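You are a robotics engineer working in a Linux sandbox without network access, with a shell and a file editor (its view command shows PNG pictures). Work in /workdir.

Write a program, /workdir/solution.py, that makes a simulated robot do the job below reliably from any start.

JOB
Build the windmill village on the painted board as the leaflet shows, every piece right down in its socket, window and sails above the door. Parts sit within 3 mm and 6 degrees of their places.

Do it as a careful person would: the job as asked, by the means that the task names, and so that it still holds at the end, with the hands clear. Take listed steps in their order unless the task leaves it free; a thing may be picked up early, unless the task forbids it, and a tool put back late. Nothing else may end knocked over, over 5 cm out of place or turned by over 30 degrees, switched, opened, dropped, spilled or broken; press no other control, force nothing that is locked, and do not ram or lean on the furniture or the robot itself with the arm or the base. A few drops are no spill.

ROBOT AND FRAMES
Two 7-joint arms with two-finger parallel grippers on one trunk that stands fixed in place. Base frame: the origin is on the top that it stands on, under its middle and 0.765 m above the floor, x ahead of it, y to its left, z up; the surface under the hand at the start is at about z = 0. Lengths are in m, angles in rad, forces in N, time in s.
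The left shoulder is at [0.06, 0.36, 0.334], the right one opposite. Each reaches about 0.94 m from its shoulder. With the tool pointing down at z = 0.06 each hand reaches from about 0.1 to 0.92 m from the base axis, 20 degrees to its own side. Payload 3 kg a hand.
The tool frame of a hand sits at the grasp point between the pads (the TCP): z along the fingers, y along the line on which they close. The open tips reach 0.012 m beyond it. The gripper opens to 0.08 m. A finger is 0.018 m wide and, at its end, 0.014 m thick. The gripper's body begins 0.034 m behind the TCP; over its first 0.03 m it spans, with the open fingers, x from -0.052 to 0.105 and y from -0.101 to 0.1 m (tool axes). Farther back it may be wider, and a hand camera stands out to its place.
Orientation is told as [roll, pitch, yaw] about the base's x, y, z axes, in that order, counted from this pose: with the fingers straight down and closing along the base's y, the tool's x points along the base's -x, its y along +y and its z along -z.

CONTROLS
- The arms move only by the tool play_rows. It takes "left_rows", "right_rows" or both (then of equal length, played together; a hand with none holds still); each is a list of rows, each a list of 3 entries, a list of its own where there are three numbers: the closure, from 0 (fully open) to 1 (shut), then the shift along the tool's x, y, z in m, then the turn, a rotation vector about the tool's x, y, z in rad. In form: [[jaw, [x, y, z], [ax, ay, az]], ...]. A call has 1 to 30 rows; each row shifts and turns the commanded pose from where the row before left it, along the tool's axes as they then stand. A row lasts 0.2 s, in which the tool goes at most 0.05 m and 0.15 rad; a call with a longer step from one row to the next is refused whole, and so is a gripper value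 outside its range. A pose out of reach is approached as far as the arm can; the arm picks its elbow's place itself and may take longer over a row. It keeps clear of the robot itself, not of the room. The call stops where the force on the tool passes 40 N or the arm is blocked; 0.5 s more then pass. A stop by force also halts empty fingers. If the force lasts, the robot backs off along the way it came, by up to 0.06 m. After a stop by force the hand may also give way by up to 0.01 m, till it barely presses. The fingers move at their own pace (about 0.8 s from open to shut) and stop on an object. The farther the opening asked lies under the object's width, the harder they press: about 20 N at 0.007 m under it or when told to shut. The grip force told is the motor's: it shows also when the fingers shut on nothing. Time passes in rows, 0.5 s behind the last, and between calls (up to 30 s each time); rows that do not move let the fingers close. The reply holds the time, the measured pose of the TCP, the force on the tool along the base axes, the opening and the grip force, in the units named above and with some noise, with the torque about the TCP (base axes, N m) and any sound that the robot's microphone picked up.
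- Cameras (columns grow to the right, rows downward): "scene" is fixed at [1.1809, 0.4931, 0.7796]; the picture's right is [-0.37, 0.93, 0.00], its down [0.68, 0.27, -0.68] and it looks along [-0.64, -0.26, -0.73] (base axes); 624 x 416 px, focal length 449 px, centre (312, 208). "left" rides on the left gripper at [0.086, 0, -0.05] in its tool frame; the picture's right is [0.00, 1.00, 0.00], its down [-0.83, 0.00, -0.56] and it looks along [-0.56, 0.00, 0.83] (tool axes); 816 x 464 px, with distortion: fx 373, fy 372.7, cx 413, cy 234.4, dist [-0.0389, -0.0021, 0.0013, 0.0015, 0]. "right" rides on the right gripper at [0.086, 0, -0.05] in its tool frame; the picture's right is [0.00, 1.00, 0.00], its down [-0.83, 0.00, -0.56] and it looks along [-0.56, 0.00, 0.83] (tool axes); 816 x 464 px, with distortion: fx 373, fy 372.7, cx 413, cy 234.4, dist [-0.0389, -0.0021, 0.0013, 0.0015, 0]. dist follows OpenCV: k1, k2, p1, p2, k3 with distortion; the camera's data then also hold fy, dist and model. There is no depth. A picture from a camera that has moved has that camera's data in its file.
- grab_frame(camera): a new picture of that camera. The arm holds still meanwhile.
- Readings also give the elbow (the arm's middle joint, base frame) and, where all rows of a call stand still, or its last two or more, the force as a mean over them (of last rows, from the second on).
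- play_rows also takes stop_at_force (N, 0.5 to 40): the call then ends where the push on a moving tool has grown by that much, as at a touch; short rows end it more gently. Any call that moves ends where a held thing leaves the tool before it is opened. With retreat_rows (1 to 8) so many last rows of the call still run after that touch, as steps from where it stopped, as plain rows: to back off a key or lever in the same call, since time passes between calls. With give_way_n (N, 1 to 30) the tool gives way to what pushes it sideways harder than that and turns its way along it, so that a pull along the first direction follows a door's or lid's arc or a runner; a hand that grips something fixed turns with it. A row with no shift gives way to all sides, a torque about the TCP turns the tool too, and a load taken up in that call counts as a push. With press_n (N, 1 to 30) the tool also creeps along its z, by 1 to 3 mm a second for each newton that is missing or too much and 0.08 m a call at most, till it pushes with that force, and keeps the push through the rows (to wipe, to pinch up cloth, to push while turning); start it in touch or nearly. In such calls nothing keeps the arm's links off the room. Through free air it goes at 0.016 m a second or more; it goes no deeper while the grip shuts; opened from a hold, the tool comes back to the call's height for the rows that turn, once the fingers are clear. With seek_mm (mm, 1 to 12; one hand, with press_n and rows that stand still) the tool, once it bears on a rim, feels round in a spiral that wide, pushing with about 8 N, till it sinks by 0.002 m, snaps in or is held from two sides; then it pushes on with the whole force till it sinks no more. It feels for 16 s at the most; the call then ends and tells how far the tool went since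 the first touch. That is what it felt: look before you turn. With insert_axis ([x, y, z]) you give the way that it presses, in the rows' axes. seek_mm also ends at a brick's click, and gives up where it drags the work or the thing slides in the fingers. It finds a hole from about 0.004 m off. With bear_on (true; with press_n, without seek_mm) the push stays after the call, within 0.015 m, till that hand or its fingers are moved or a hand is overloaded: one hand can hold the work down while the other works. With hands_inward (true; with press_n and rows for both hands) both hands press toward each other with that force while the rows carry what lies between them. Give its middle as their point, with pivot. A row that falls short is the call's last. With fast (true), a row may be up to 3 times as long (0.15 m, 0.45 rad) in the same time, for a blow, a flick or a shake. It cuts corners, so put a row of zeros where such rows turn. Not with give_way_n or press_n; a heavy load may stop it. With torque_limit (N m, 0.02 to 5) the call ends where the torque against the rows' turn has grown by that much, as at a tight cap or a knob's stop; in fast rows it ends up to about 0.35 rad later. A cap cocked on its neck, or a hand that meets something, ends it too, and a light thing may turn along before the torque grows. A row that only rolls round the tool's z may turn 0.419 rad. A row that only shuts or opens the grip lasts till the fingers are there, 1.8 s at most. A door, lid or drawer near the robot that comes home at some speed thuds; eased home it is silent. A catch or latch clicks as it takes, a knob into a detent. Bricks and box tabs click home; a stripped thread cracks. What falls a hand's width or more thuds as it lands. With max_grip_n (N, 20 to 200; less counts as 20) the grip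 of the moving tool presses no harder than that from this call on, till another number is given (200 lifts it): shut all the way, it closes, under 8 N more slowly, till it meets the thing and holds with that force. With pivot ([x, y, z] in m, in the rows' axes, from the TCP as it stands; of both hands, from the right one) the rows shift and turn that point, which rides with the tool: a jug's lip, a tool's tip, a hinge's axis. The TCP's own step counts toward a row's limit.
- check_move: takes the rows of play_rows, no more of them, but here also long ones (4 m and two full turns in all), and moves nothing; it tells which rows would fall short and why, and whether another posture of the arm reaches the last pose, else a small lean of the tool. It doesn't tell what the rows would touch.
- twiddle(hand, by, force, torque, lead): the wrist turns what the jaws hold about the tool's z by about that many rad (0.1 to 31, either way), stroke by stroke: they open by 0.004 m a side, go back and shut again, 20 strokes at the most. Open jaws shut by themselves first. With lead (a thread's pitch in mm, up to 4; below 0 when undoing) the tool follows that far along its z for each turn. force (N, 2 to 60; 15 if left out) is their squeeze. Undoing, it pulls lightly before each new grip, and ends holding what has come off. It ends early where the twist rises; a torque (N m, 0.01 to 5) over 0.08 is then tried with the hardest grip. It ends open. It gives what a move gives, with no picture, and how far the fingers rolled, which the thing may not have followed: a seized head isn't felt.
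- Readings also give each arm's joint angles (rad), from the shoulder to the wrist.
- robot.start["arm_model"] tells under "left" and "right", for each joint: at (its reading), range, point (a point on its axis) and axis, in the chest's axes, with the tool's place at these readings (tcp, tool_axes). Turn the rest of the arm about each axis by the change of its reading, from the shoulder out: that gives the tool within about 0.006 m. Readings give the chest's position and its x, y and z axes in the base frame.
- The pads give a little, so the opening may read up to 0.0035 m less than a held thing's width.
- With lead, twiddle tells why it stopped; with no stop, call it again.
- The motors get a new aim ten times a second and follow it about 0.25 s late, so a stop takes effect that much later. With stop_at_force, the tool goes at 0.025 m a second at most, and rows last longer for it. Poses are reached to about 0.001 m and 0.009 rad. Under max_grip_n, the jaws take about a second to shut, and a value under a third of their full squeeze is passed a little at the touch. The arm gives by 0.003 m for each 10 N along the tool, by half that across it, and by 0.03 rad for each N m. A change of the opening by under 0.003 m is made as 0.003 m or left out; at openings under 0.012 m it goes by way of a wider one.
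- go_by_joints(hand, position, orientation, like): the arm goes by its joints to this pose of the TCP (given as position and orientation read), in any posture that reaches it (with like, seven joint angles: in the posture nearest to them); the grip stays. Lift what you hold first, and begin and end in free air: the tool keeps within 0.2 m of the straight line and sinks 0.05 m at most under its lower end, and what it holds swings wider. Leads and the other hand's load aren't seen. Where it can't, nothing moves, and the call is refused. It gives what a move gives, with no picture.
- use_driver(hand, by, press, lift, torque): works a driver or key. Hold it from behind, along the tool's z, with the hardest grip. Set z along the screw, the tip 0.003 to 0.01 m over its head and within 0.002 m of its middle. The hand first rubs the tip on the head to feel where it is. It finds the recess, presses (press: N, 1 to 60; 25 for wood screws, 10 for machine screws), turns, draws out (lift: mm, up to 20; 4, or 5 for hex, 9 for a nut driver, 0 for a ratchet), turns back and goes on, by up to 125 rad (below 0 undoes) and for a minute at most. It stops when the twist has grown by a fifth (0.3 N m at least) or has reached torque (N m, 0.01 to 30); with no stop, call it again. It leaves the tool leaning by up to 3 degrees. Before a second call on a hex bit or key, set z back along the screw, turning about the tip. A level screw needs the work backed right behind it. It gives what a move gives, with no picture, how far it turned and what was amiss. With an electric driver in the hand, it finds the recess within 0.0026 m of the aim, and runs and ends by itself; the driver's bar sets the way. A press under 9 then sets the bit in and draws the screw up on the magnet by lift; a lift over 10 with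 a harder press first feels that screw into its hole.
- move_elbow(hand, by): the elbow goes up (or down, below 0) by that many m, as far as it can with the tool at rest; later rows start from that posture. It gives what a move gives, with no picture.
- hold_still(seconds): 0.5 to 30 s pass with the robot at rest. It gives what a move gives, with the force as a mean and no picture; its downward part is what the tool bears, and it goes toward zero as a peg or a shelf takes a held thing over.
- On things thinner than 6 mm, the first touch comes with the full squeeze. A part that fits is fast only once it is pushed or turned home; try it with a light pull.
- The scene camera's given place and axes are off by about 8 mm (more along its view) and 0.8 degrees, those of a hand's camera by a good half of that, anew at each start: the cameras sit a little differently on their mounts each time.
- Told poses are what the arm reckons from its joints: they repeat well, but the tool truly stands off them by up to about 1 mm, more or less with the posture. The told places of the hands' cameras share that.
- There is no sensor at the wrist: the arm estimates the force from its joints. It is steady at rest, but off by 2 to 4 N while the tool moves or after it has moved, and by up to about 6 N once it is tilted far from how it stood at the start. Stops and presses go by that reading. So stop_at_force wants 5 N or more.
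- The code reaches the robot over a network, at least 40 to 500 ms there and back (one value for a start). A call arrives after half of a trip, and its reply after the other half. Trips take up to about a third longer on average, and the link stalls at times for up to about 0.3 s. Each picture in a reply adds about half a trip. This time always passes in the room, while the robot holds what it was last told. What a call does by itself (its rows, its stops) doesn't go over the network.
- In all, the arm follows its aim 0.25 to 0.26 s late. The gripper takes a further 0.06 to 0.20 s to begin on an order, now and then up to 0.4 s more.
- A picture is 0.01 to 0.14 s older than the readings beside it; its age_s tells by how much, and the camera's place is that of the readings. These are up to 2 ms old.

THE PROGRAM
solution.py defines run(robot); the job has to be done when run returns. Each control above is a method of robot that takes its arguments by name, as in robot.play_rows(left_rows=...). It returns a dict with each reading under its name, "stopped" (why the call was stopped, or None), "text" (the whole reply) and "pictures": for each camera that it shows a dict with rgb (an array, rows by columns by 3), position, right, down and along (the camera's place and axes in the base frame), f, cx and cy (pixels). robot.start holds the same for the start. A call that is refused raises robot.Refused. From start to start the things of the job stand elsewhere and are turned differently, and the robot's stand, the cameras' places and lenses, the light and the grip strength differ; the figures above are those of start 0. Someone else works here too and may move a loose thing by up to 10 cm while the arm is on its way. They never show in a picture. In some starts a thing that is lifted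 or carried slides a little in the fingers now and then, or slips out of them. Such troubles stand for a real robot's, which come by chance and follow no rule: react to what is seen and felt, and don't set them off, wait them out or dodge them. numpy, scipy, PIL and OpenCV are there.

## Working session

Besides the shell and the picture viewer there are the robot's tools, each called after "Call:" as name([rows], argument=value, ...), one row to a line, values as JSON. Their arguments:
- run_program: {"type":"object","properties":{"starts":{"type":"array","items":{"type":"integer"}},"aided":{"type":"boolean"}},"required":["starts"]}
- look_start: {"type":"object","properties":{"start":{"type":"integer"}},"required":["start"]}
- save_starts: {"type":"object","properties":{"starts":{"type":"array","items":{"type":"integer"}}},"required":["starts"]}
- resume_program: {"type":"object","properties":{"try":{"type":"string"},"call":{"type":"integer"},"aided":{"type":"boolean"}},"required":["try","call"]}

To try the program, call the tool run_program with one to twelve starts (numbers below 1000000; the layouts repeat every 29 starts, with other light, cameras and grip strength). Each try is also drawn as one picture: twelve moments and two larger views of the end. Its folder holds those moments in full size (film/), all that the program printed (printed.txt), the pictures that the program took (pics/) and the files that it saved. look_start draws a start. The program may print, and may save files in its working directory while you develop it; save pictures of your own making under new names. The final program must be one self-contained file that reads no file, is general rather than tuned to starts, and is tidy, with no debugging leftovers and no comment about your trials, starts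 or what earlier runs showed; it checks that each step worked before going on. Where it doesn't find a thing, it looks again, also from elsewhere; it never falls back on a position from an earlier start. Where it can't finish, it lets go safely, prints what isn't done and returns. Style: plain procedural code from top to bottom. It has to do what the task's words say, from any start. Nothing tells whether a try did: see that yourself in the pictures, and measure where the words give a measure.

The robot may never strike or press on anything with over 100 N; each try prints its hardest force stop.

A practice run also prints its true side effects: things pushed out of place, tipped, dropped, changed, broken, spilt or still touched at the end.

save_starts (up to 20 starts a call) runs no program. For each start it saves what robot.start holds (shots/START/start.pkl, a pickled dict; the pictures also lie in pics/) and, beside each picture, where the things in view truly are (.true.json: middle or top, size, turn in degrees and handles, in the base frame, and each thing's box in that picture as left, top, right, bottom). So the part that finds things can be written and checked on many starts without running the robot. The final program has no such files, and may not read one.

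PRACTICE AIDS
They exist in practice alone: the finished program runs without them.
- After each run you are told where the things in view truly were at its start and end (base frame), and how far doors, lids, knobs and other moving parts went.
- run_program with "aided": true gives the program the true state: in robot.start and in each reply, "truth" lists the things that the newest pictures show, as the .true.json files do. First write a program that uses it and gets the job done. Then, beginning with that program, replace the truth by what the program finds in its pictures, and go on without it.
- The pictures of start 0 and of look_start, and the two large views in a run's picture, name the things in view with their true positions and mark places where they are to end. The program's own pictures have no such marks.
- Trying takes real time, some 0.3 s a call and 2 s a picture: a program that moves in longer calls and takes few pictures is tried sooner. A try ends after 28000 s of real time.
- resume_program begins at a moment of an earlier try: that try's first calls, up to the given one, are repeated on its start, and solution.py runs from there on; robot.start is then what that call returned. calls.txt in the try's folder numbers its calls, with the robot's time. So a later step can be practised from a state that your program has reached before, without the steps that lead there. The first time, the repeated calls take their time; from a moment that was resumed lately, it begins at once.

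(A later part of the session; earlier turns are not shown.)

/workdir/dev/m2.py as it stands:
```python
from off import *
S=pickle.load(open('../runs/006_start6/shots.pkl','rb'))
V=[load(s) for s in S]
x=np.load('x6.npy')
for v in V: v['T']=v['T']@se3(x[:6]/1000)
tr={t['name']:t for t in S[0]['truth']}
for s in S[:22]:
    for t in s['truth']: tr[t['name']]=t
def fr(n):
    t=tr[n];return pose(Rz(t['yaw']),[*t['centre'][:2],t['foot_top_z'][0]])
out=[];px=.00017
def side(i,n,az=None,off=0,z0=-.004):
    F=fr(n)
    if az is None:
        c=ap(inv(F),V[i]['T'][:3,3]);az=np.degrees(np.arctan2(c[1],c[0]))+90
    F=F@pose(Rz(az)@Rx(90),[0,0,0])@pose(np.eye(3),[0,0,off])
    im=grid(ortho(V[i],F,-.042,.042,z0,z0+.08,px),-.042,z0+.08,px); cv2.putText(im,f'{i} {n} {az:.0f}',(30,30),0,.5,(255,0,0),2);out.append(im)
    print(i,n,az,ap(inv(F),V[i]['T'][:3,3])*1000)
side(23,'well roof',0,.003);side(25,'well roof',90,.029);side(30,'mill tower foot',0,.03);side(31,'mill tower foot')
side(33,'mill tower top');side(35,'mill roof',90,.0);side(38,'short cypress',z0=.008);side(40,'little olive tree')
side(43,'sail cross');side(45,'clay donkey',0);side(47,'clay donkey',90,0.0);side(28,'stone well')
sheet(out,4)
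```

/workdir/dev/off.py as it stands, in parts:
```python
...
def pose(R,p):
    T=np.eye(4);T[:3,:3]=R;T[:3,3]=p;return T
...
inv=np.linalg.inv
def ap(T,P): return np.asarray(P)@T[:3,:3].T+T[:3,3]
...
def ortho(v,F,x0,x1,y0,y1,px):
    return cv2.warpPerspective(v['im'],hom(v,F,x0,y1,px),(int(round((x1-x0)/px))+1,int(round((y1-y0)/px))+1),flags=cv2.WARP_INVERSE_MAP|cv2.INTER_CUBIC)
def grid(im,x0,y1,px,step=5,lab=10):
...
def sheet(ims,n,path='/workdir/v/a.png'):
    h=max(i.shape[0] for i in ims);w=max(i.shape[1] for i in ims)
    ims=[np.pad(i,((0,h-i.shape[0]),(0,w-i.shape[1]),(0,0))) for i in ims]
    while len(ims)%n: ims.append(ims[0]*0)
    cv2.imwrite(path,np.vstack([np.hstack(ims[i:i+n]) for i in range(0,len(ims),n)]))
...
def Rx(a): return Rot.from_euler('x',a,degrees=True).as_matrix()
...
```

View /workdir/v/a.png

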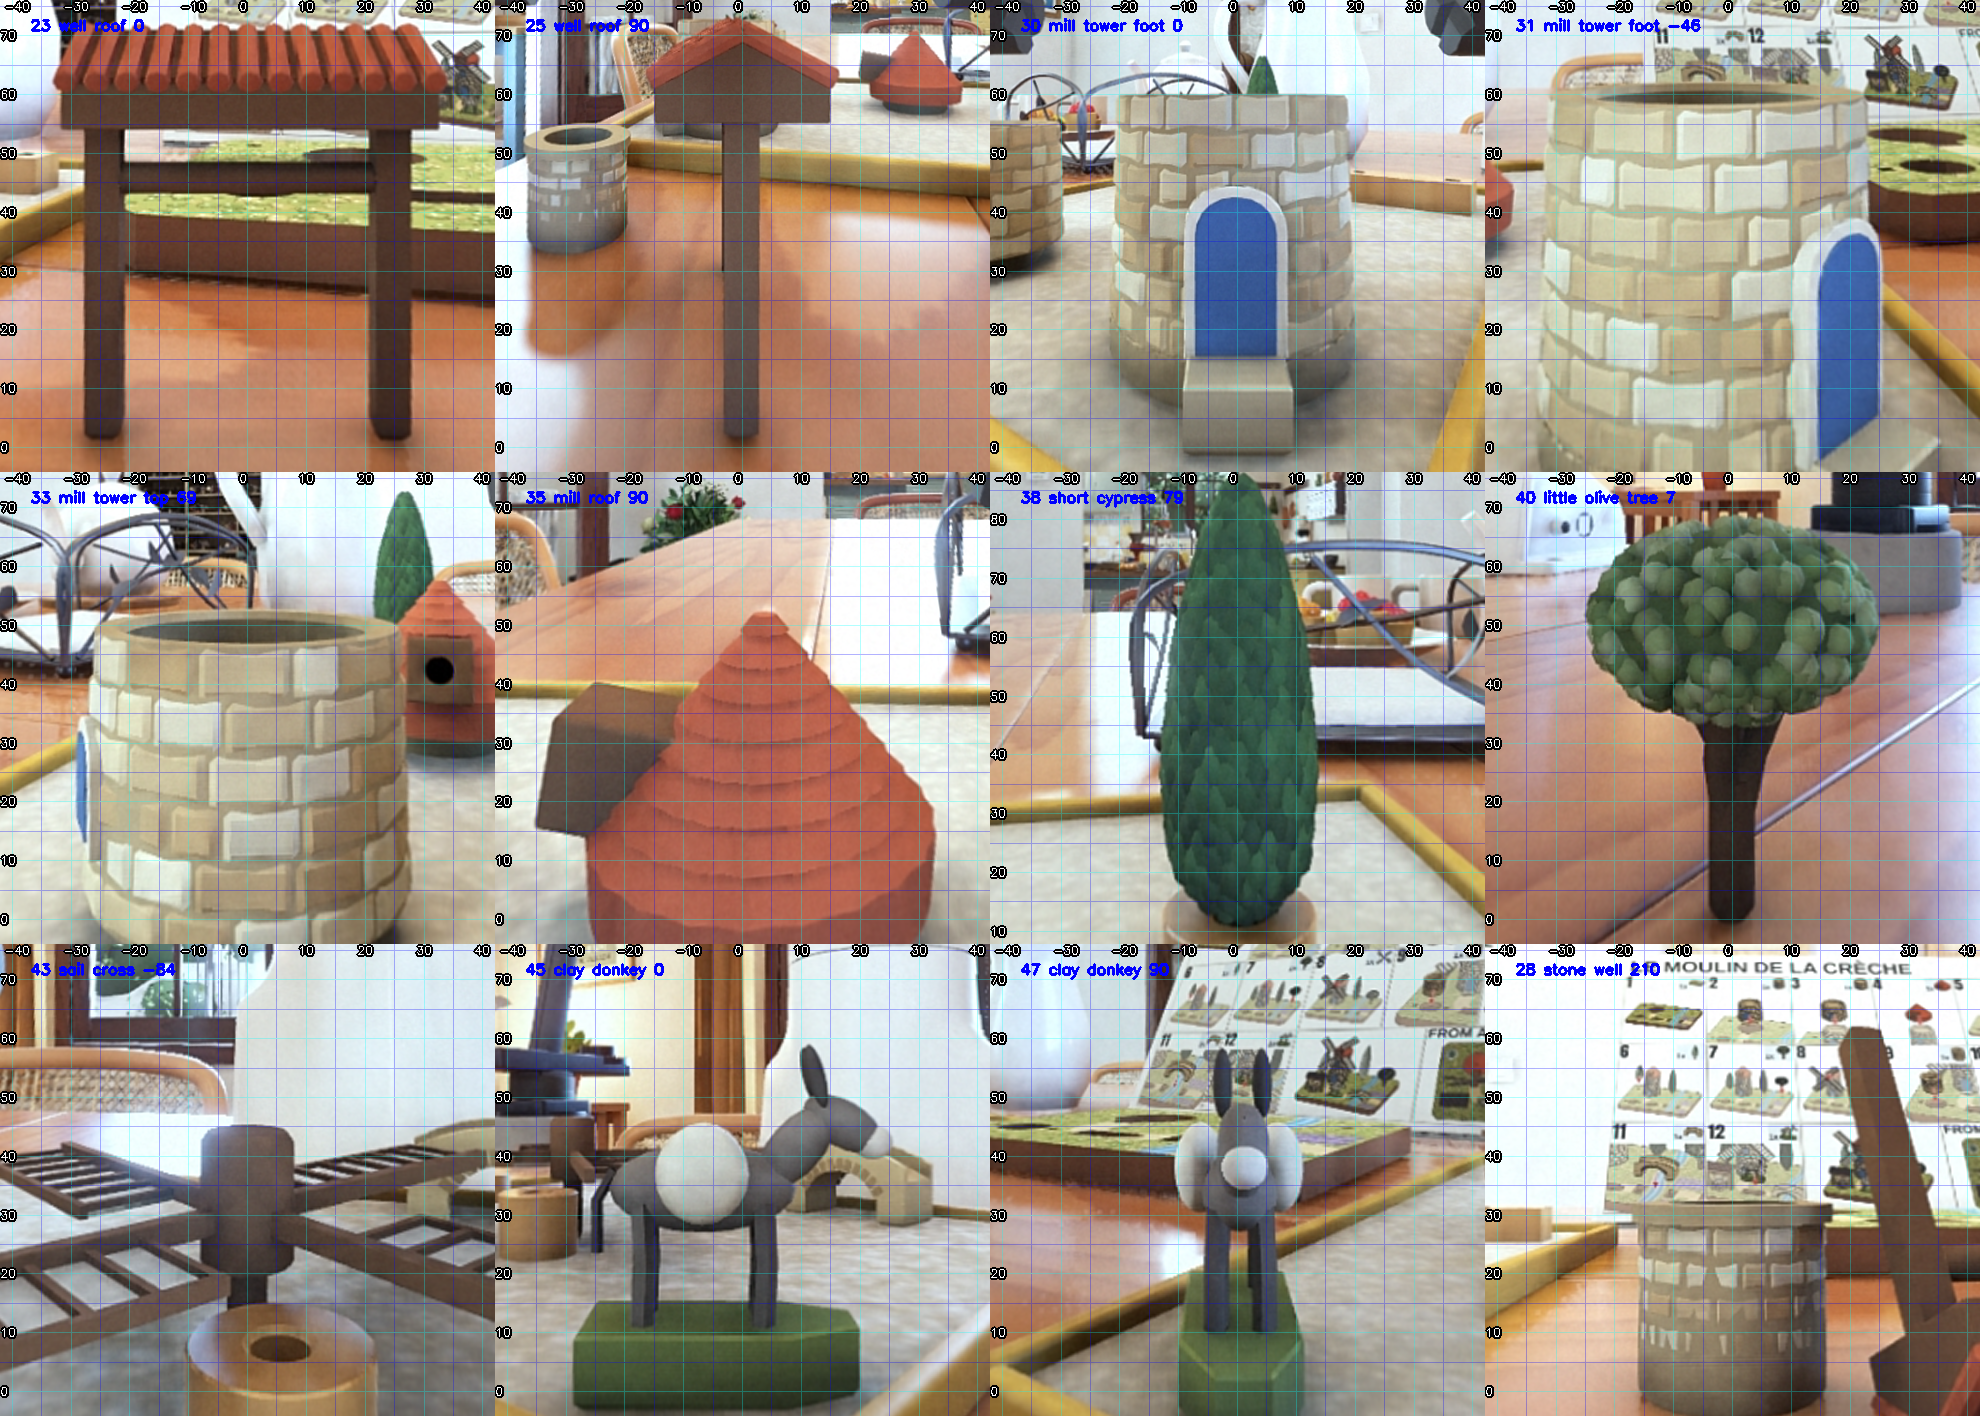

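```bash
cd /workdir/dev; python3 - <<'E'
s=open('m2.py').read()
s=s[:s.index("side(23")]+'''
def top(i,n,z,h=.042,px=px):
    F=fr(n)@pose(np.eye(3),[0,0,z])
    im=grid(ortho(V[i],F,-h,h,-h,h,px),-h,h,px); cv2.putText(im,f'{i} {n}',(30,30),0,.5,(255,0,0),2);out.append(im)
    print(i,n,ap(inv(F),V[i]['T'][:3,3])*1000)
top(44,'sail cross',.031,.072,.00029);top(29,'mill tower foot',.06);top(32,'mill tower top',.05);top(26,'stone well',.032)
side(45,'stone bridge',0,.012,-.02);top(44,'stone bridge',.031);side(43,'stone bridge',0,.012,-.02);top(36,'mill roof',.035)
sheet(out,4)
out=[]
for i,az in ((49,0),(50,0)):
    F=pose(Rx(90),[.5,.2,.4]);out.append(grid(ortho(V[i],F,-.13,.13,-.02,.2,.0004),-.13,.2,.0004,10,20))
F=pose(np.eye(3),[.06,.36,0.01]);out.append(grid(ortho(V[7],F,-.1,.16,-.11,.11,.0004),-.1,.11,.0004,10,20))
out.append(V[53]['im'][::-1,::-1,::-1][:,100:750])
sheet(out,2,'../v/b.png')
'''
open('m3.py','w').write(s)
E
python3 m3.py
```

```text
44 sail cross [-113.19  -77.86  226.25]
29 mill tower foot [ -1.87 -21.35  82.9 ]
32 mill tower top [103.88  11.08 189.28]
26 stone well [-21.37  -3.63  97.62]
45 stone bridge 0 [158.61  48.47 240.81]
44 stone bridge [  55.65 -204.1   226.25]
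43 stone bridge 0 [-10.51  61.71 203.72]
36 mill roof [ 32.69 -66.95  80.44]
```

View /workdir/v/a.png

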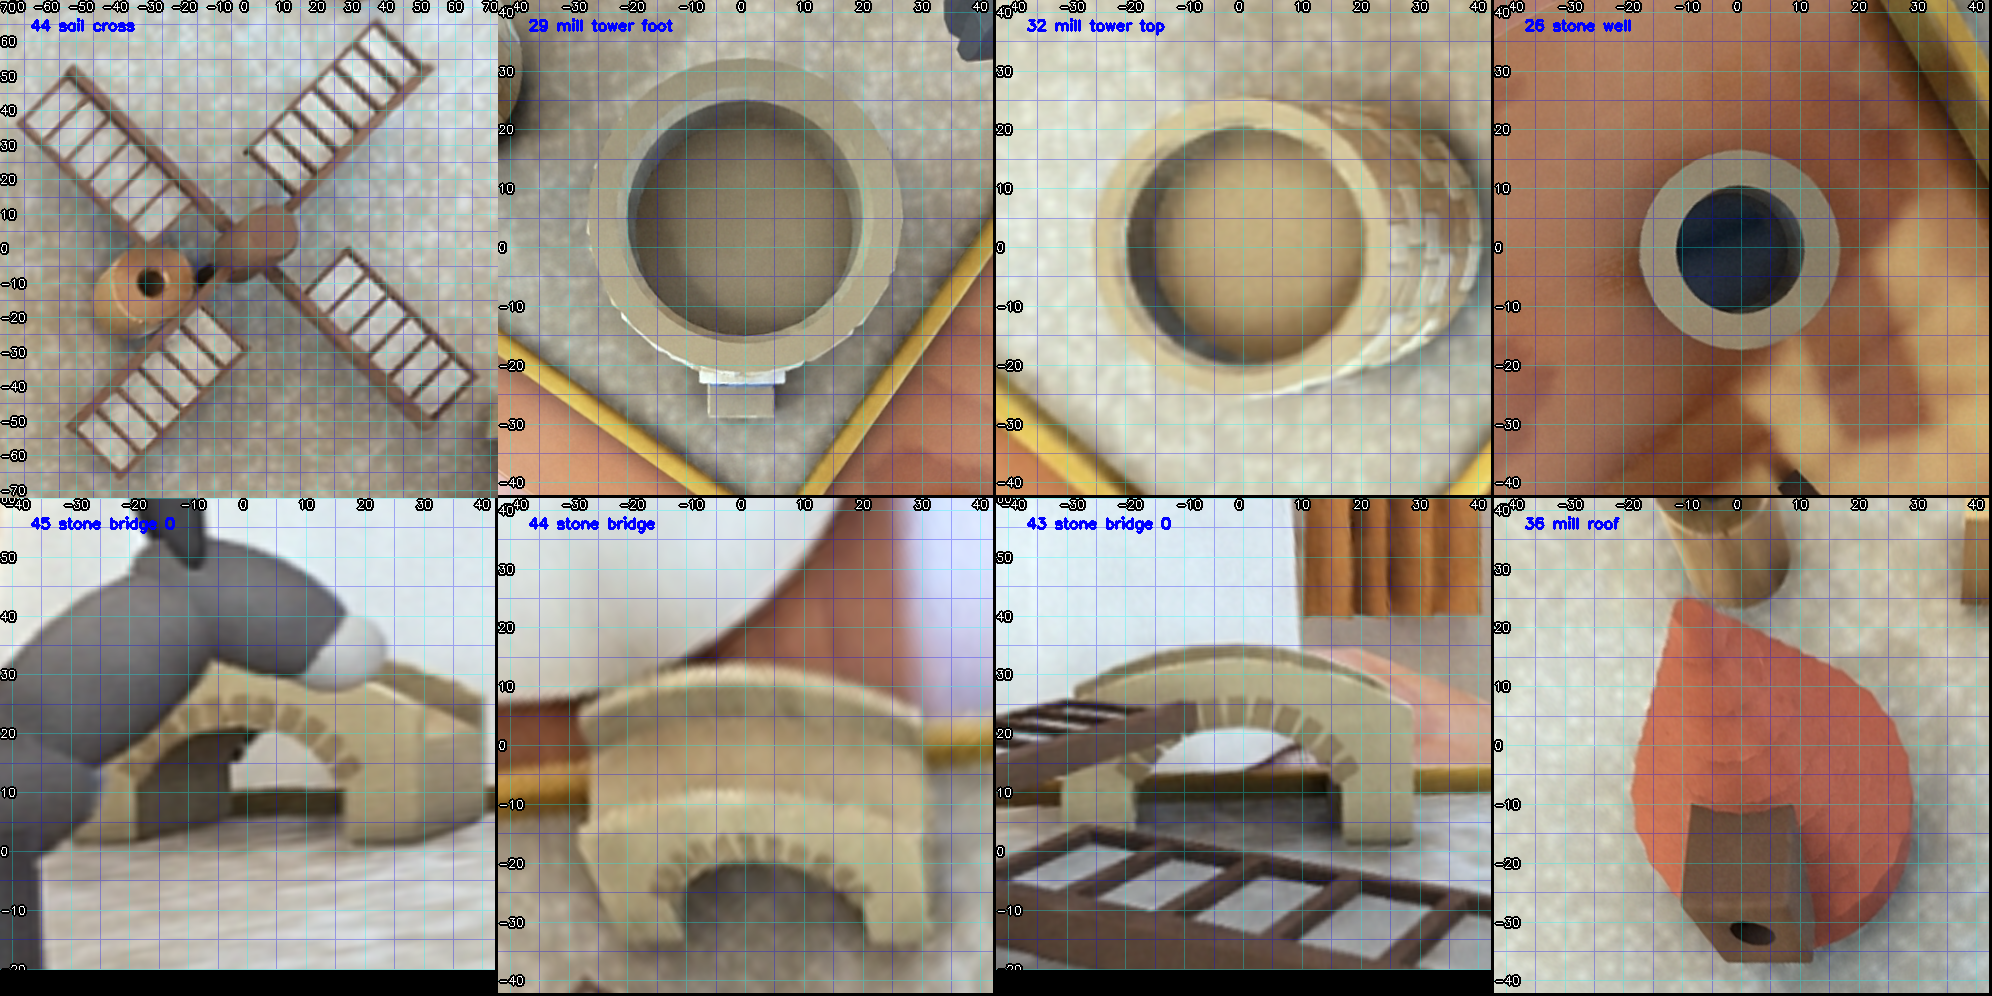

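View /workdir/v/b.png

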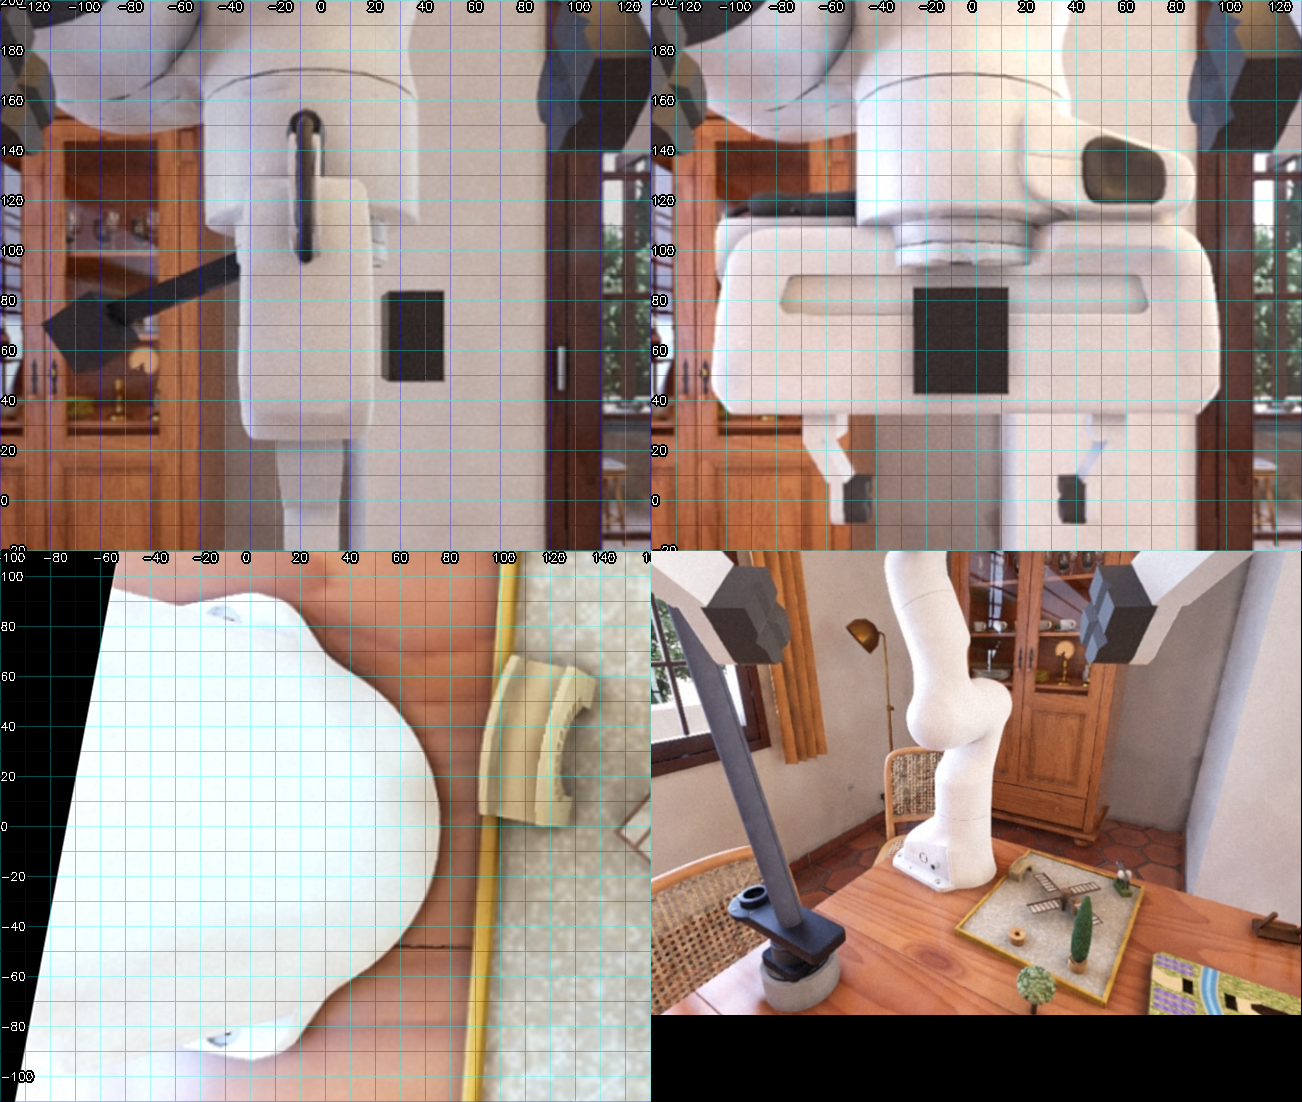

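```bash
cd /workdir; mkdir -p src
cat > src/a_geom.py <<'E'
"""Builds the windmill village: finds the pieces with the hand cameras and sets them in the leaflet's order."""
import itertools

import cv2
import numpy as np
from scipy.ndimage import distance_transform_edt
from scipy.optimize import least_squares
from scipy.spatial import ConvexHull, cKDTree
from scipy.spatial.transform import Rotation

MM = 0.001
DEG = np.pi / 180
HANDS = ("left", "right")
X, Y, Z = np.eye(3)
inv = np.linalg.inv
norm = np.linalg.norm


# ---------------------------------------------------------------- poses (4 x 4 matrices)

def pose(axes=np.eye(3), place=(0, 0, 0)):
    T = np.eye(4)
    T[:3, :3] = axes
    T[:3, 3] = place
    return T


def shift(by):
    return pose(place=by)


def turn(vector):
    return pose(cv2.Rodrigues(np.array(vector, float))[0])


def motion(six):
    """The pose made of a shift and a rotation vector."""
    return shift(six[:3]) @ turn(six[3:6])


def turn_of(T):
    return Rotation.from_matrix(T[:3, :3]).as_rotvec()


def carry(T, points):
    """Points moved by one pose or by a stack of poses."""
    moved = np.asarray(points) @ np.swapaxes(T[..., :3, :3], -1, -2)
    return moved + (T[:3, 3] if T.ndim == 2 else T[..., None, :3, 3])


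def unit(v):
    return v / (norm(v, axis=-1, keepdims=True) + 1e-12)


def turns(axis, angles):
    """Rotation matrices about the coordinate axis with that number."""
    i, j = (axis + 1) % 3, (axis + 2) % 3
    R = np.zeros(np.shape(angles) + (3, 3))
    R[..., axis, axis] = 1
    R[..., i, i] = R[..., j, j] = np.cos(angles)
    R[..., j, i] = np.sin(angles)
    R[..., i, j] = -R[..., j, i]
    return R


def thin_out(points, cell):
    """Indices that keep one point in each cube of that size."""
    keys = np.floor(points / cell + 0.37).astype(np.int64) @ np.array([1 << 40, 1 << 20, 1])
    return np.unique(keys, return_index=True)[1]


def at_most(indices, count):
    return indices[np.linspace(0, len(indices) - 1, min(count, len(indices))).astype(int)]


E
cat > src/b_kin.py <<'E'
# ---------------------------------------------------------------- the arms' kinematics and bulk

FINGERS_DOWN = np.diag([-1.0, 1.0, -1.0])
SHOULDER = {"left": np.array([0.06, 0.36, 0.334]), "right": np.array([0.06, -0.36, 0.334])}
JOINT_SIGN = {"left": np.array([-1, 1, -1, 1, -1, 1, -1]), "right": np.ones(7)}
JOINT_LOW = np.array([-2.862, -1.727, -2.862, 0.105, -2.862, -0.575, -3.647])
JOINT_HIGH = np.array([2.862, 1.727, 2.862, 3.036, 2.862, 3.124, 2.076])
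UPPER_ARM = np.array([0.0825, 0, 0.316])
FOREARM = np.array([-0.0825, 0, 0.384])
WRIST = np.array([-0.088, 0, 0.207])
OPEN = 0.08

# Balls that cover an arm: the joint they ride behind, their place in its frame, their radius.
ARM_BALLS = np.array([
    (1, 0, 0.065, 0, 0.068), (1, 0, -0.065, 0, 0.068), (0, 0, -0.04, -0.07, 0.065),
    (1, 0, 0.035, 0.08, 0.065), (1, 0, 0, 0.16, 0.062), (2, 0.02, 0.02, 0.25, 0.065),
    (3, 0, 0.05, 0, 0.064), (3, 0, -0.05, 0, 0.064), (3, -0.06, -0.02, 0.06, 0.065),
    (3, -0.0825, 0, 0.14, 0.06), (4, 0, 0.04, -0.17, 0.055), (4, 0, 0.075, -0.09, 0.05),
    (4, 0, 0.07, 0, 0.06), (5, 0, 0, 0, 0.056), (5, -0.088, 0, -0.015, 0.052),
    (5, -0.088, 0, 0.035, 0.047), (5, -0.088, 0, 0.065, 0.047)])


def link_frames(hand, joints):
    """The frames behind the seven joints, the last one at the TCP, for one posture or a stack."""
    q = np.asarray(joints) * JOINT_SIGN[hand]
    frames = np.zeros(q.shape + (4, 4))
    R, p = np.eye(3), SHOULDER[hand]
    for k, axis in enumerate((2, 1, 2, 1, 2, 1, 2)):
        p = p + R @ {3: UPPER_ARM, 4: FOREARM, 6: WRIST}.get(k, np.zeros(3))
        R = R @ turns(axis, q[..., k])
        frames[..., k, :3, :3], frames[..., k, :3, 3], frames[..., k, 3, 3] = R, p, 1
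    return frames


def tool_at(hand, joints):
    return link_frames(hand, joints)[..., 6, :, :]


def arm_balls(frames):
    riding = frames[..., ARM_BALLS[:, 0].astype(int), :, :]
    return np.einsum("...kij,kj->...ki", riding[..., :3, :3], ARM_BALLS[:, 1:4]) + riding[..., :3, 3]


def postures(hand, tools, samples=100):
    """All postures for a stack of tool poses, the last joint sampled: (index of the pose, joints)."""
    rolls = np.linspace(JOINT_LOW[6] + 0.1, JOINT_HIGH[6] - 0.1, samples) * JOINT_SIGN[hand][6]
    index, q7, branch = (g.ravel() for g in np.meshgrid(np.arange(len(tools)), rolls, (1, -1), indexing="ij"))
    R = tools[index, :3, :3] @ turns(2, -q7)
    wrist = tools[index, :3, 3] - SHOULDER[hand] - R @ WRIST
    a, b = norm(UPPER_ARM), norm(FOREARM)
    bend = ((wrist ** 2).sum(1) - a * a - b * b) / (2 * a * b)
    q4 = np.arcsin(UPPER_ARM[0] / a) - np.arcsin(FOREARM[0] / b) + np.arccos(np.clip(bend, -1, 1))
    in_forearm = turns(1, -q4) @ UPPER_ARM + FOREARM
    in_wrist = np.einsum("nij,ni->nj", R, wrist)
    ratio = in_forearm[:, 2] / np.hypot(in_wrist[:, 0], in_wrist[:, 2])
    ok = (abs(bend) < 0.985) & (abs(ratio) < 1)
    index, q7, branch, R, q4, in_forearm, in_wrist, ratio = (
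        v[ok] for v in (index, q7, branch, R, q4, in_forearm, in_wrist, ratio))
    q6 = branch * np.arccos(ratio) - np.arctan2(in_wrist[:, 0], in_wrist[:, 2])
    between = np.einsum("nij,nj->ni", turns(1, q6), in_wrist)
    q5 = np.arctan2(0, in_forearm[:, 0]) - np.arctan2(between[:, 1], between[:, 0])
    R = R @ turns(1, -q6) @ turns(2, -q5) @ turns(1, -q4)
    q1, q3 = np.arctan2(R[:, 1, 2], R[:, 0, 2]), np.arctan2(R[:, 2, 1], -R[:, 2, 0])
    q2 = np.arccos(np.clip(R[:, 2, 2], -1, 1))
    q = np.vstack([np.c_[q1, q2, q3, q4, q5, q6, q7], np.c_[q1 + np.pi, -q2, q3 + np.pi, q4, q5, q6, q7]])
    q[:, :6] = (q[:, :6] + np.pi) % (2 * np.pi) - np.pi
    q *= JOINT_SIGN[hand]
    ok = ((q > JOINT_LOW + 0.04) & (q < JOINT_HIGH - 0.04)).all(1)
    return np.tile(index, 2)[ok], q[ok]


def strain(joints):
    """How awkward postures are: near a joint's end, stretched out, or with the elbow swung aside."""
    room = np.minimum(joints - JOINT_LOW, JOINT_HIGH - joints)
    return (2 * (np.clip(1 - room / 0.35, 0, 1) ** 2).sum(-1) + 4 * np.clip(1.1 - joints[..., 3], 0, 1) ** 2
            + 0.25 * joints[..., 2] ** 2 + 0.1 * joints[..., 4] ** 2 + 0.1 * joints[..., 0] ** 2
            + (np.sin(joints[..., 1]) * np.sin(joints[..., 2])) ** 2)


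E
cat > dev/e3.py <<'E'
def told(r,h): return pose(Rotation.from_euler('xyz', r[h + '_orientation']).as_matrix() @ FINGERS_DOWN, r[h + '_position'])
def run(robot):
    import time
    np.set_printoptions(precision=2,suppress=True,linewidth=200)
    h='left'
    def err(r,T):
        A=told(r,h); return np.r_[A[:3,3]-T[:3,3],turn_of(A@inv(T))]*1000
    for h in HANDS: print('fk',err(robot.start,tool_at(h,robot.start[h+'_joint angles'])))
    h='left'
    def go(T,sel=None):
        _,q=postures(h,T[None])
        if sel: q=q[sel(q)]
        if not len(q): print('no ik'); return
        q=q[strain(q).argmin()];t=time.time()
        try: r=robot.go_by_joints(hand=h,position=T[:3,3].tolist(),orientation=Rotation.from_matrix(T[:3,:3]@FINGERS_DOWN).as_euler('xyz').tolist(),like=q.tolist())
        except robot.Refused as e: print('refused',T[:3,3]*1000,q,e); return
        print('go',T[:3,3]*1000,q,'dq',abs(q-r[h+'_joint angles']).max().round(3),err(r,T),r['time_s'],r['stopped'],round(time.time()-t,1)); return r
    T=pose(FINGERS_DOWN,[.52,.38,.2]); r=go(T)
    for d in ([0,0,0],[0,0,0],[.0005,0,0],[.0005,0,0],[-.0005,0,0],[-.0005,0,0],[0,.0005,0],[0,-.0005,0],[0,0,.02],[0,0,0],[0,0,.002],[0,0,.002],[.03,0,0],[0,0,0],[0,0,0]):
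        T=T@shift(d); r=robot.play_rows(left_rows=[[0,d,[0,0,0]]]); print(d,err(r,T),r['left_joint angles'][:3],r['time_s'])
    for k in range(2):
        T=T@shift([0,0,.02]); r=robot.play_rows(left_rows=[[0,[0,0,.002],[0,0,0]]]*10,stop_at_force=6); print('slow',err(r,T),r['left_contact_force'],r['time_s'])
    T=pose(turns(2,-1.57)@turns(1,-1.3)@FINGERS_DOWN,[.55,.3,.25]); r=go(T)
    for k in range(2):
        T=T@shift([0,0,.03]); r=robot.play_rows(left_rows=[[0,[0,0,.003],[0,0,0]]]*10,stop_at_force=6); print('slow',err(r,T),r['left_joint angles'],r['left_contact_force'],r['time_s'])
    T=pose(FINGERS_DOWN,[.5,.4,.1]); r=go(T)
    r=robot.play_rows(left_rows=[[1,[0,0,.02],[0,0,0]]]*4)
    r=robot.play_rows(left_rows=[[1,[0,0,.001],[0,0,0]]]*20,stop_at_force=6); print({k:v for k,v in r.items() if k not in('text','truth') and 'right' not in k and 'chest' not in k})
    r=robot.play_rows(left_rows=[[0,[0,0,-.04],[0,0,0]]]*5);print(r['left_position'])
    for tilt,sel in ((45,lambda q:abs(q[:,4])<1),(20,lambda q:abs(q[:,4])>1)):
        for x in (.28,.22,.2,.19,.18,.17,.16):
            go(pose(turns(2,0 if tilt==45 else np.pi)@turns(1,(tilt if tilt==45 else -tilt)*DEG)@FINGERS_DOWN,[x,.36,.2 if x>.25 else .085]),sel)
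E
cat src/a_geom.py src/b_kin.py dev/e3.py > solution.py
```

```text
(no output)
```

Call:
run_program(starts=[9])

```text
start 9: the program ran to its end; ended at 65 s after 37 calls; force stops 0; side effects: none; picture: runs/007_start9/film.png
truly, at the start (base frame, m): painted village board middle [0.549, 0.183, 0.01], turned -180.0 degrees; mill tower foot middle [0.612, 0.458, 0.03], turned -113.0 degrees; mill tower top middle [0.855, 0.404, 0.033], turned 130.0 degrees; well roof middle [0.796, 0.208, 0.026], turned 30.0 degrees; mill roof middle [0.747, 0.305, 0.034], turned -120.0 degrees; sail cross middle [0.317, 0.326, 0.03], turned 179.0 degrees; tall cypress middle [0.35, 0.208, 0.071], turned 179.0 degrees; stone well middle [0.847, 0.324, 0.024], turned 179.0 degrees; stone bridge middle [0.239, 0.43, 0.024], turned -166.0 degrees; little olive tree middle [0.245, 0.154, 0.034], turned 8.0 degrees; clay donkey middle [0.34, 0.437, 0.037], turned 164.0 degrees; short cypress middle [0.671, 0.379, 0.012], turned -152.0 degrees; windmill leaflet middle [0.519, -0.074, 0.133], turned 174.0 degrees; flower bunch middle [0.926, -0.019, 0.254], turned 90.0 degrees; village piece tray middle [0.282, 0.319, 0.014], turned 179.0 degrees; flower jug middle [0.946, -0.001, 0.101], turned 40.0 degrees
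truly, at the end (base frame, m): painted village board middle [0.549, 0.183, 0.01], turned -180.0 degrees; mill tower foot middle [0.612, 0.458, 0.03], turned -113.0 degrees; mill tower top middle [0.855, 0.404, 0.033], turned 130.0 degrees; well roof middle [0.796, 0.208, 0.026], turned 30.0 degrees; mill roof middle [0.747, 0.305, 0.034], turned -120.0 degrees; sail cross middle [0.317, 0.326, 0.03], turned 179.0 degrees; tall cypress middle [0.35, 0.208, 0.071], turned 179.0 degrees; stone well middle [0.847, 0.324, 0.024], turned 179.0 degrees; stone bridge middle [0.239, 0.43, 0.024], turned -166.0 degrees; little olive tree middle [0.245, 0.154, 0.034], turned 8.0 degrees; clay donkey middle [0.34, 0.437, 0.037], turned 164.0 degrees; short cypress middle [0.671, 0.379, 0.012], turned -152.0 degrees; village piece tray middle [0.282, 0.319, 0.014], turned 179.0 degrees; windmill leaflet middle [0.519, -0.074, 0.133], turned 174.0 degrees; flower bunch middle [0.926, -0.019, 0.254], turned 90.0 degrees; flower jug middle [0.946, -0.001, 0.101], turned 40.0 degrees
21, 0.227, 0.223, 2.278, 1.215, 1.431, -2.494] [1.1, -1.7, -1.6] 26.8
slow [ 0.45 -0.39  0.25 -2.01 -1.86 -1.25] [-0.386, 0.239, 0.253, 2.292, 1.267, 1.384, -2.512] [-0.5, -0.9, -0.5] 29.5
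go [500. 400. 100.] [-0.1   0.17  0.01  2.59 -0.    0.38 -0.09] dq 0.052 [-0.3 -0.3 -0.1 -2.  -3.  -2. ] 33.6 None 2.2
{'stopped': "stopped in row 11 (left hand): the force on the tool changed by as much as was asked; the commanded pose now lies on the row's line, as far along as the tool got", 'time_s': 38.0, 'left_position': [0.4998, 0.4, 0.0123], 'left_orientation': [-0.002, -0.002, -0.002], 'left_contact_force': [0.6, -0.5, -1.1], 'left_torque': [0.14, 0.05, 0.17], 'left_width': 0.0, 'left_grasp_force': 16.5, 'left_joint angles': [-0.096, 0.442, 0.003, 2.538, -0.003, 0.162, -0.091], 'left_elbow': [0.268, 0.38, 0.5849], "left joints allow a turn about the tool's z of": [4.363, -2.967], 'stopped in row 11 (left hand)': "the force on the tool changed by as much as was asked; the commanded pose now lies on the row's line, as far along as the tool got", 'pictures': {}}
[0.4998, 0.4004, 0.2123]
go [280. 360. 200.] [ 0.12 -0.25 -0.12  2.73 -0.02  1.45  0.02] dq 0.014 [-0.5  -0.4  -0.5   2.14 -5.39  0.88] 41.5 None 1.0
go [220. 360.  85.] [ 1.27 -0.02 -1.29  2.93 -0.03  1.    0.02] dq 0.087 [ 0.    0.3   0.1  -1.41  3.6   1.42] 44.1 None 1.6
go [200. 360.  85.] [ 0.43 -0.05 -0.44  2.99 -0.03  0.99  0.02] dq 0.071 [ 0.5   0.3  -0.1  -0.71  1.6   0.71] 46.2 None 1.1
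go [190. 360.  85.] [ 1.3  -0.43 -1.56  2.99 -0.54  1.1   0.41] dq 0.052 [ 0.3 -0.2  0.4  0.  -3.4  0. ] 48.8 None 1.3
go [180. 360.  85.] [-1.26 -0.66  1.64  3.    0.76  1.23 -0.59] dq 0.058 [ 0.   0.5  0.4  0.  -3.4  1. ] 54.7 None 3.6
refused [170. 360.  85.] [ 1.19 -0.94 -1.72  2.99 -0.96  1.44  0.75] it found no way there; nothing moved
no ik
go [280. 360. 200.] [ 1.18 -1.65 -1.29  2.87 -1.02  1.93 -2.15] dq 0.155 [ 0.   -0.4  -0.1   2.82  1.94  0.56] 60.4 None 2.9
no ik
go [200. 360.  85.] [ 0.76  0.36 -0.88  2.78 -2.68 -0.53 -0.59] dq 0.005 [ 0.5  -0.1   0.   -1.88 -0.07  2.28] 64.4 None 2.4
refused [190. 360.  85.] [-0.85  0.38  1.    2.83  2.61 -0.53  0.69] it found no way there; nothing moved
refused [180. 360.  85.] [-0.86  0.36  1.02  2.85  2.61 -0.51  0.69] it found no way there; nothing moved
refused [170. 360.  85.] [-0.87  0.35  1.03  2.88  2.62 -0.49  0.69] it found no way there; nothing moved
refused [160. 360.  85.] [ 0.89  0.33 -1.06  2.91 -2.63 -0.47 -0.7 ] it found no way there; nothing moved
```

```bash
cd /workdir; head -28 runs/007*/printed.txt
```

```text
fk [-0.54 -0.65 -0.57 -1.05  1.34  0.72]
fk [-0.36  0.53 -0.28 -0.9   1.88  0.22]
go [520. 380. 200.] [ 0.15 -0.05 -0.19  2.51 -0.02  0.68 -0.03] dq 0.042 [ 0.6  -0.1  -0.1  -5.    0.99  2.  ] 1.7 None 0.9
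[0, 0, 0] [ 0.5   0.   -0.1  -5.    0.99  3.  ] [0.105, -0.049, -0.15] 2.5
[0, 0, 0] [ 0.5   0.1  -0.1  -5.    0.99  3.  ] [0.105, -0.049, -0.15] 3.4
[0.0005, 0, 0] [ 1.    0.   -0.1  -5.    0.99  3.  ] [0.105, -0.049, -0.15] 4.3
[0.0005, 0, 0] [-0.    0.4  -0.2  -5.    0.99  3.  ] [0.105, -0.052, -0.152] 5.2
[-0.0005, 0, 0] [-0.5   0.3  -0.2  -5.    0.99  3.  ] [0.105, -0.052, -0.152] 6.0
[-0.0005, 0, 0] [ 0.2  -0.2  -0.3  -5.    0.99  3.  ] [0.105, -0.049, -0.15] 6.9
[0, 0.0005, 0] [ 0.1  -0.7  -0.3  -5.    0.99  3.  ] [0.105, -0.049, -0.15] 7.8
[0, -0.0005, 0] [ 0.1  -0.2  -0.3  -5.    0.99  3.  ] [0.105, -0.049, -0.15] 8.7
[0, 0, 0.02] [ 0.5   0.1  -0.6  -5.    0.99  3.  ] [0.105, -0.002, -0.15] 9.5
[0, 0, 0] [ 0.3   0.2  -0.1  -5.    0.99  3.  ] [0.105, -0.003, -0.15] 10.4
[0, 0, 0.002] [ 0.2   0.1  -0.2  -5.    0.99  3.  ] [0.105, 0.002, -0.15] 11.2
[0, 0, 0.002] [ 0.2   0.   -0.1  -5.    0.99  3.  ] [0.105, 0.007, -0.15] 12.1
[0.03, 0, 0] [ 0.   0.5 -0.1  0.  -5.   2. ] [0.099, -0.077, -0.15] 13.0
[0, 0, 0] [-0.2  0.  -0.4  0.  -3.   3. ] [0.101, -0.075, -0.15] 13.8
[0, 0, 0] [-0.2  0.  -0.4  0.  -3.   3. ] [0.099, -0.075, -0.15] 14.7
slow [-0.2  0.1  0.3  0.  -3.   3. ] [-0.3, -0.6, -1.2] 17.4
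slow [-0.2  0.1  0.2  0.  -3.   3. ] [0.1, -0.4, -1.6] 20.0
go [550. 300. 250.] [-0.48  0.23  0.22  2.25  1.17  1.48 -2.49] dq 0.027 [-0.1   0.    0.    5.    0.82  0.11] 24.2 None 2.0
slow [-0.22  0.01  0.22  4.99  2.46  1.33] [-0.421, 0.227, 0.223, 2.278, 1.215, 1.431, -2.494] [1.1, -1.7, -1.6] 26.8
slow [ 0.45 -0.39  0.25 -2.01 -1.86 -1.25] [-0.386, 0.239, 0.253, 2.292, 1.267, 1.384, -2.512] [-0.5, -0.9, -0.5] 29.5
go [500. 400. 100.] [-0.1   0.17  0.01  2.59 -0.    0.38 -0.09] dq 0.052 [-0.3 -0.3 -0.1 -2.  -3.  -2. ] 33.6 None 2.2
{'stopped': "stopped in row 11 (left hand): the force on the tool changed by as much as was asked; the commanded pose now lies on the row's line, as far along as the tool got", 'time_s': 38.0, 'left_position': [0.4998, 0.4, 0.0123], 'left_orientation': [-0.002, -0.002, -0.002], 'left_contact_force': [0.6, -0.5, -1.1], 'left_torque': [0.14, 0.05, 0.17], 'left_width': 0.0, 'left_grasp_force': 16.5, 'left_joint angles': [-0.096, 0.442, 0.003, 2.538, -0.003, 0.162, -0.091], 'left_elbow': [0.268, 0.38, 0.5849], "left joints allow a turn about the tool's z of": [4.363, -2.967], 'stopped in row 11 (left hand)': "the force on the tool changed by as much as was asked; the commanded pose now lies on the row's line, as far along as the tool got", 'pictures': {}}
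[0.4998, 0.4004, 0.2123]
go [280. 360. 200.] [ 0.12 -0.25 -0.12  2.73 -0.02  1.45  0.02] dq 0.014 [-0.5  -0.4  -0.5   2.14 -5.39  0.88] 41.5 None 1.0
go [220. 360.  85.] [ 1.27 -0.02 -1.29  2.93 -0.03  1.    0.02] dq 0.087 [ 0.    0.3   0.1  -1.41  3.6   1.42] 44.1 None 1.6
```

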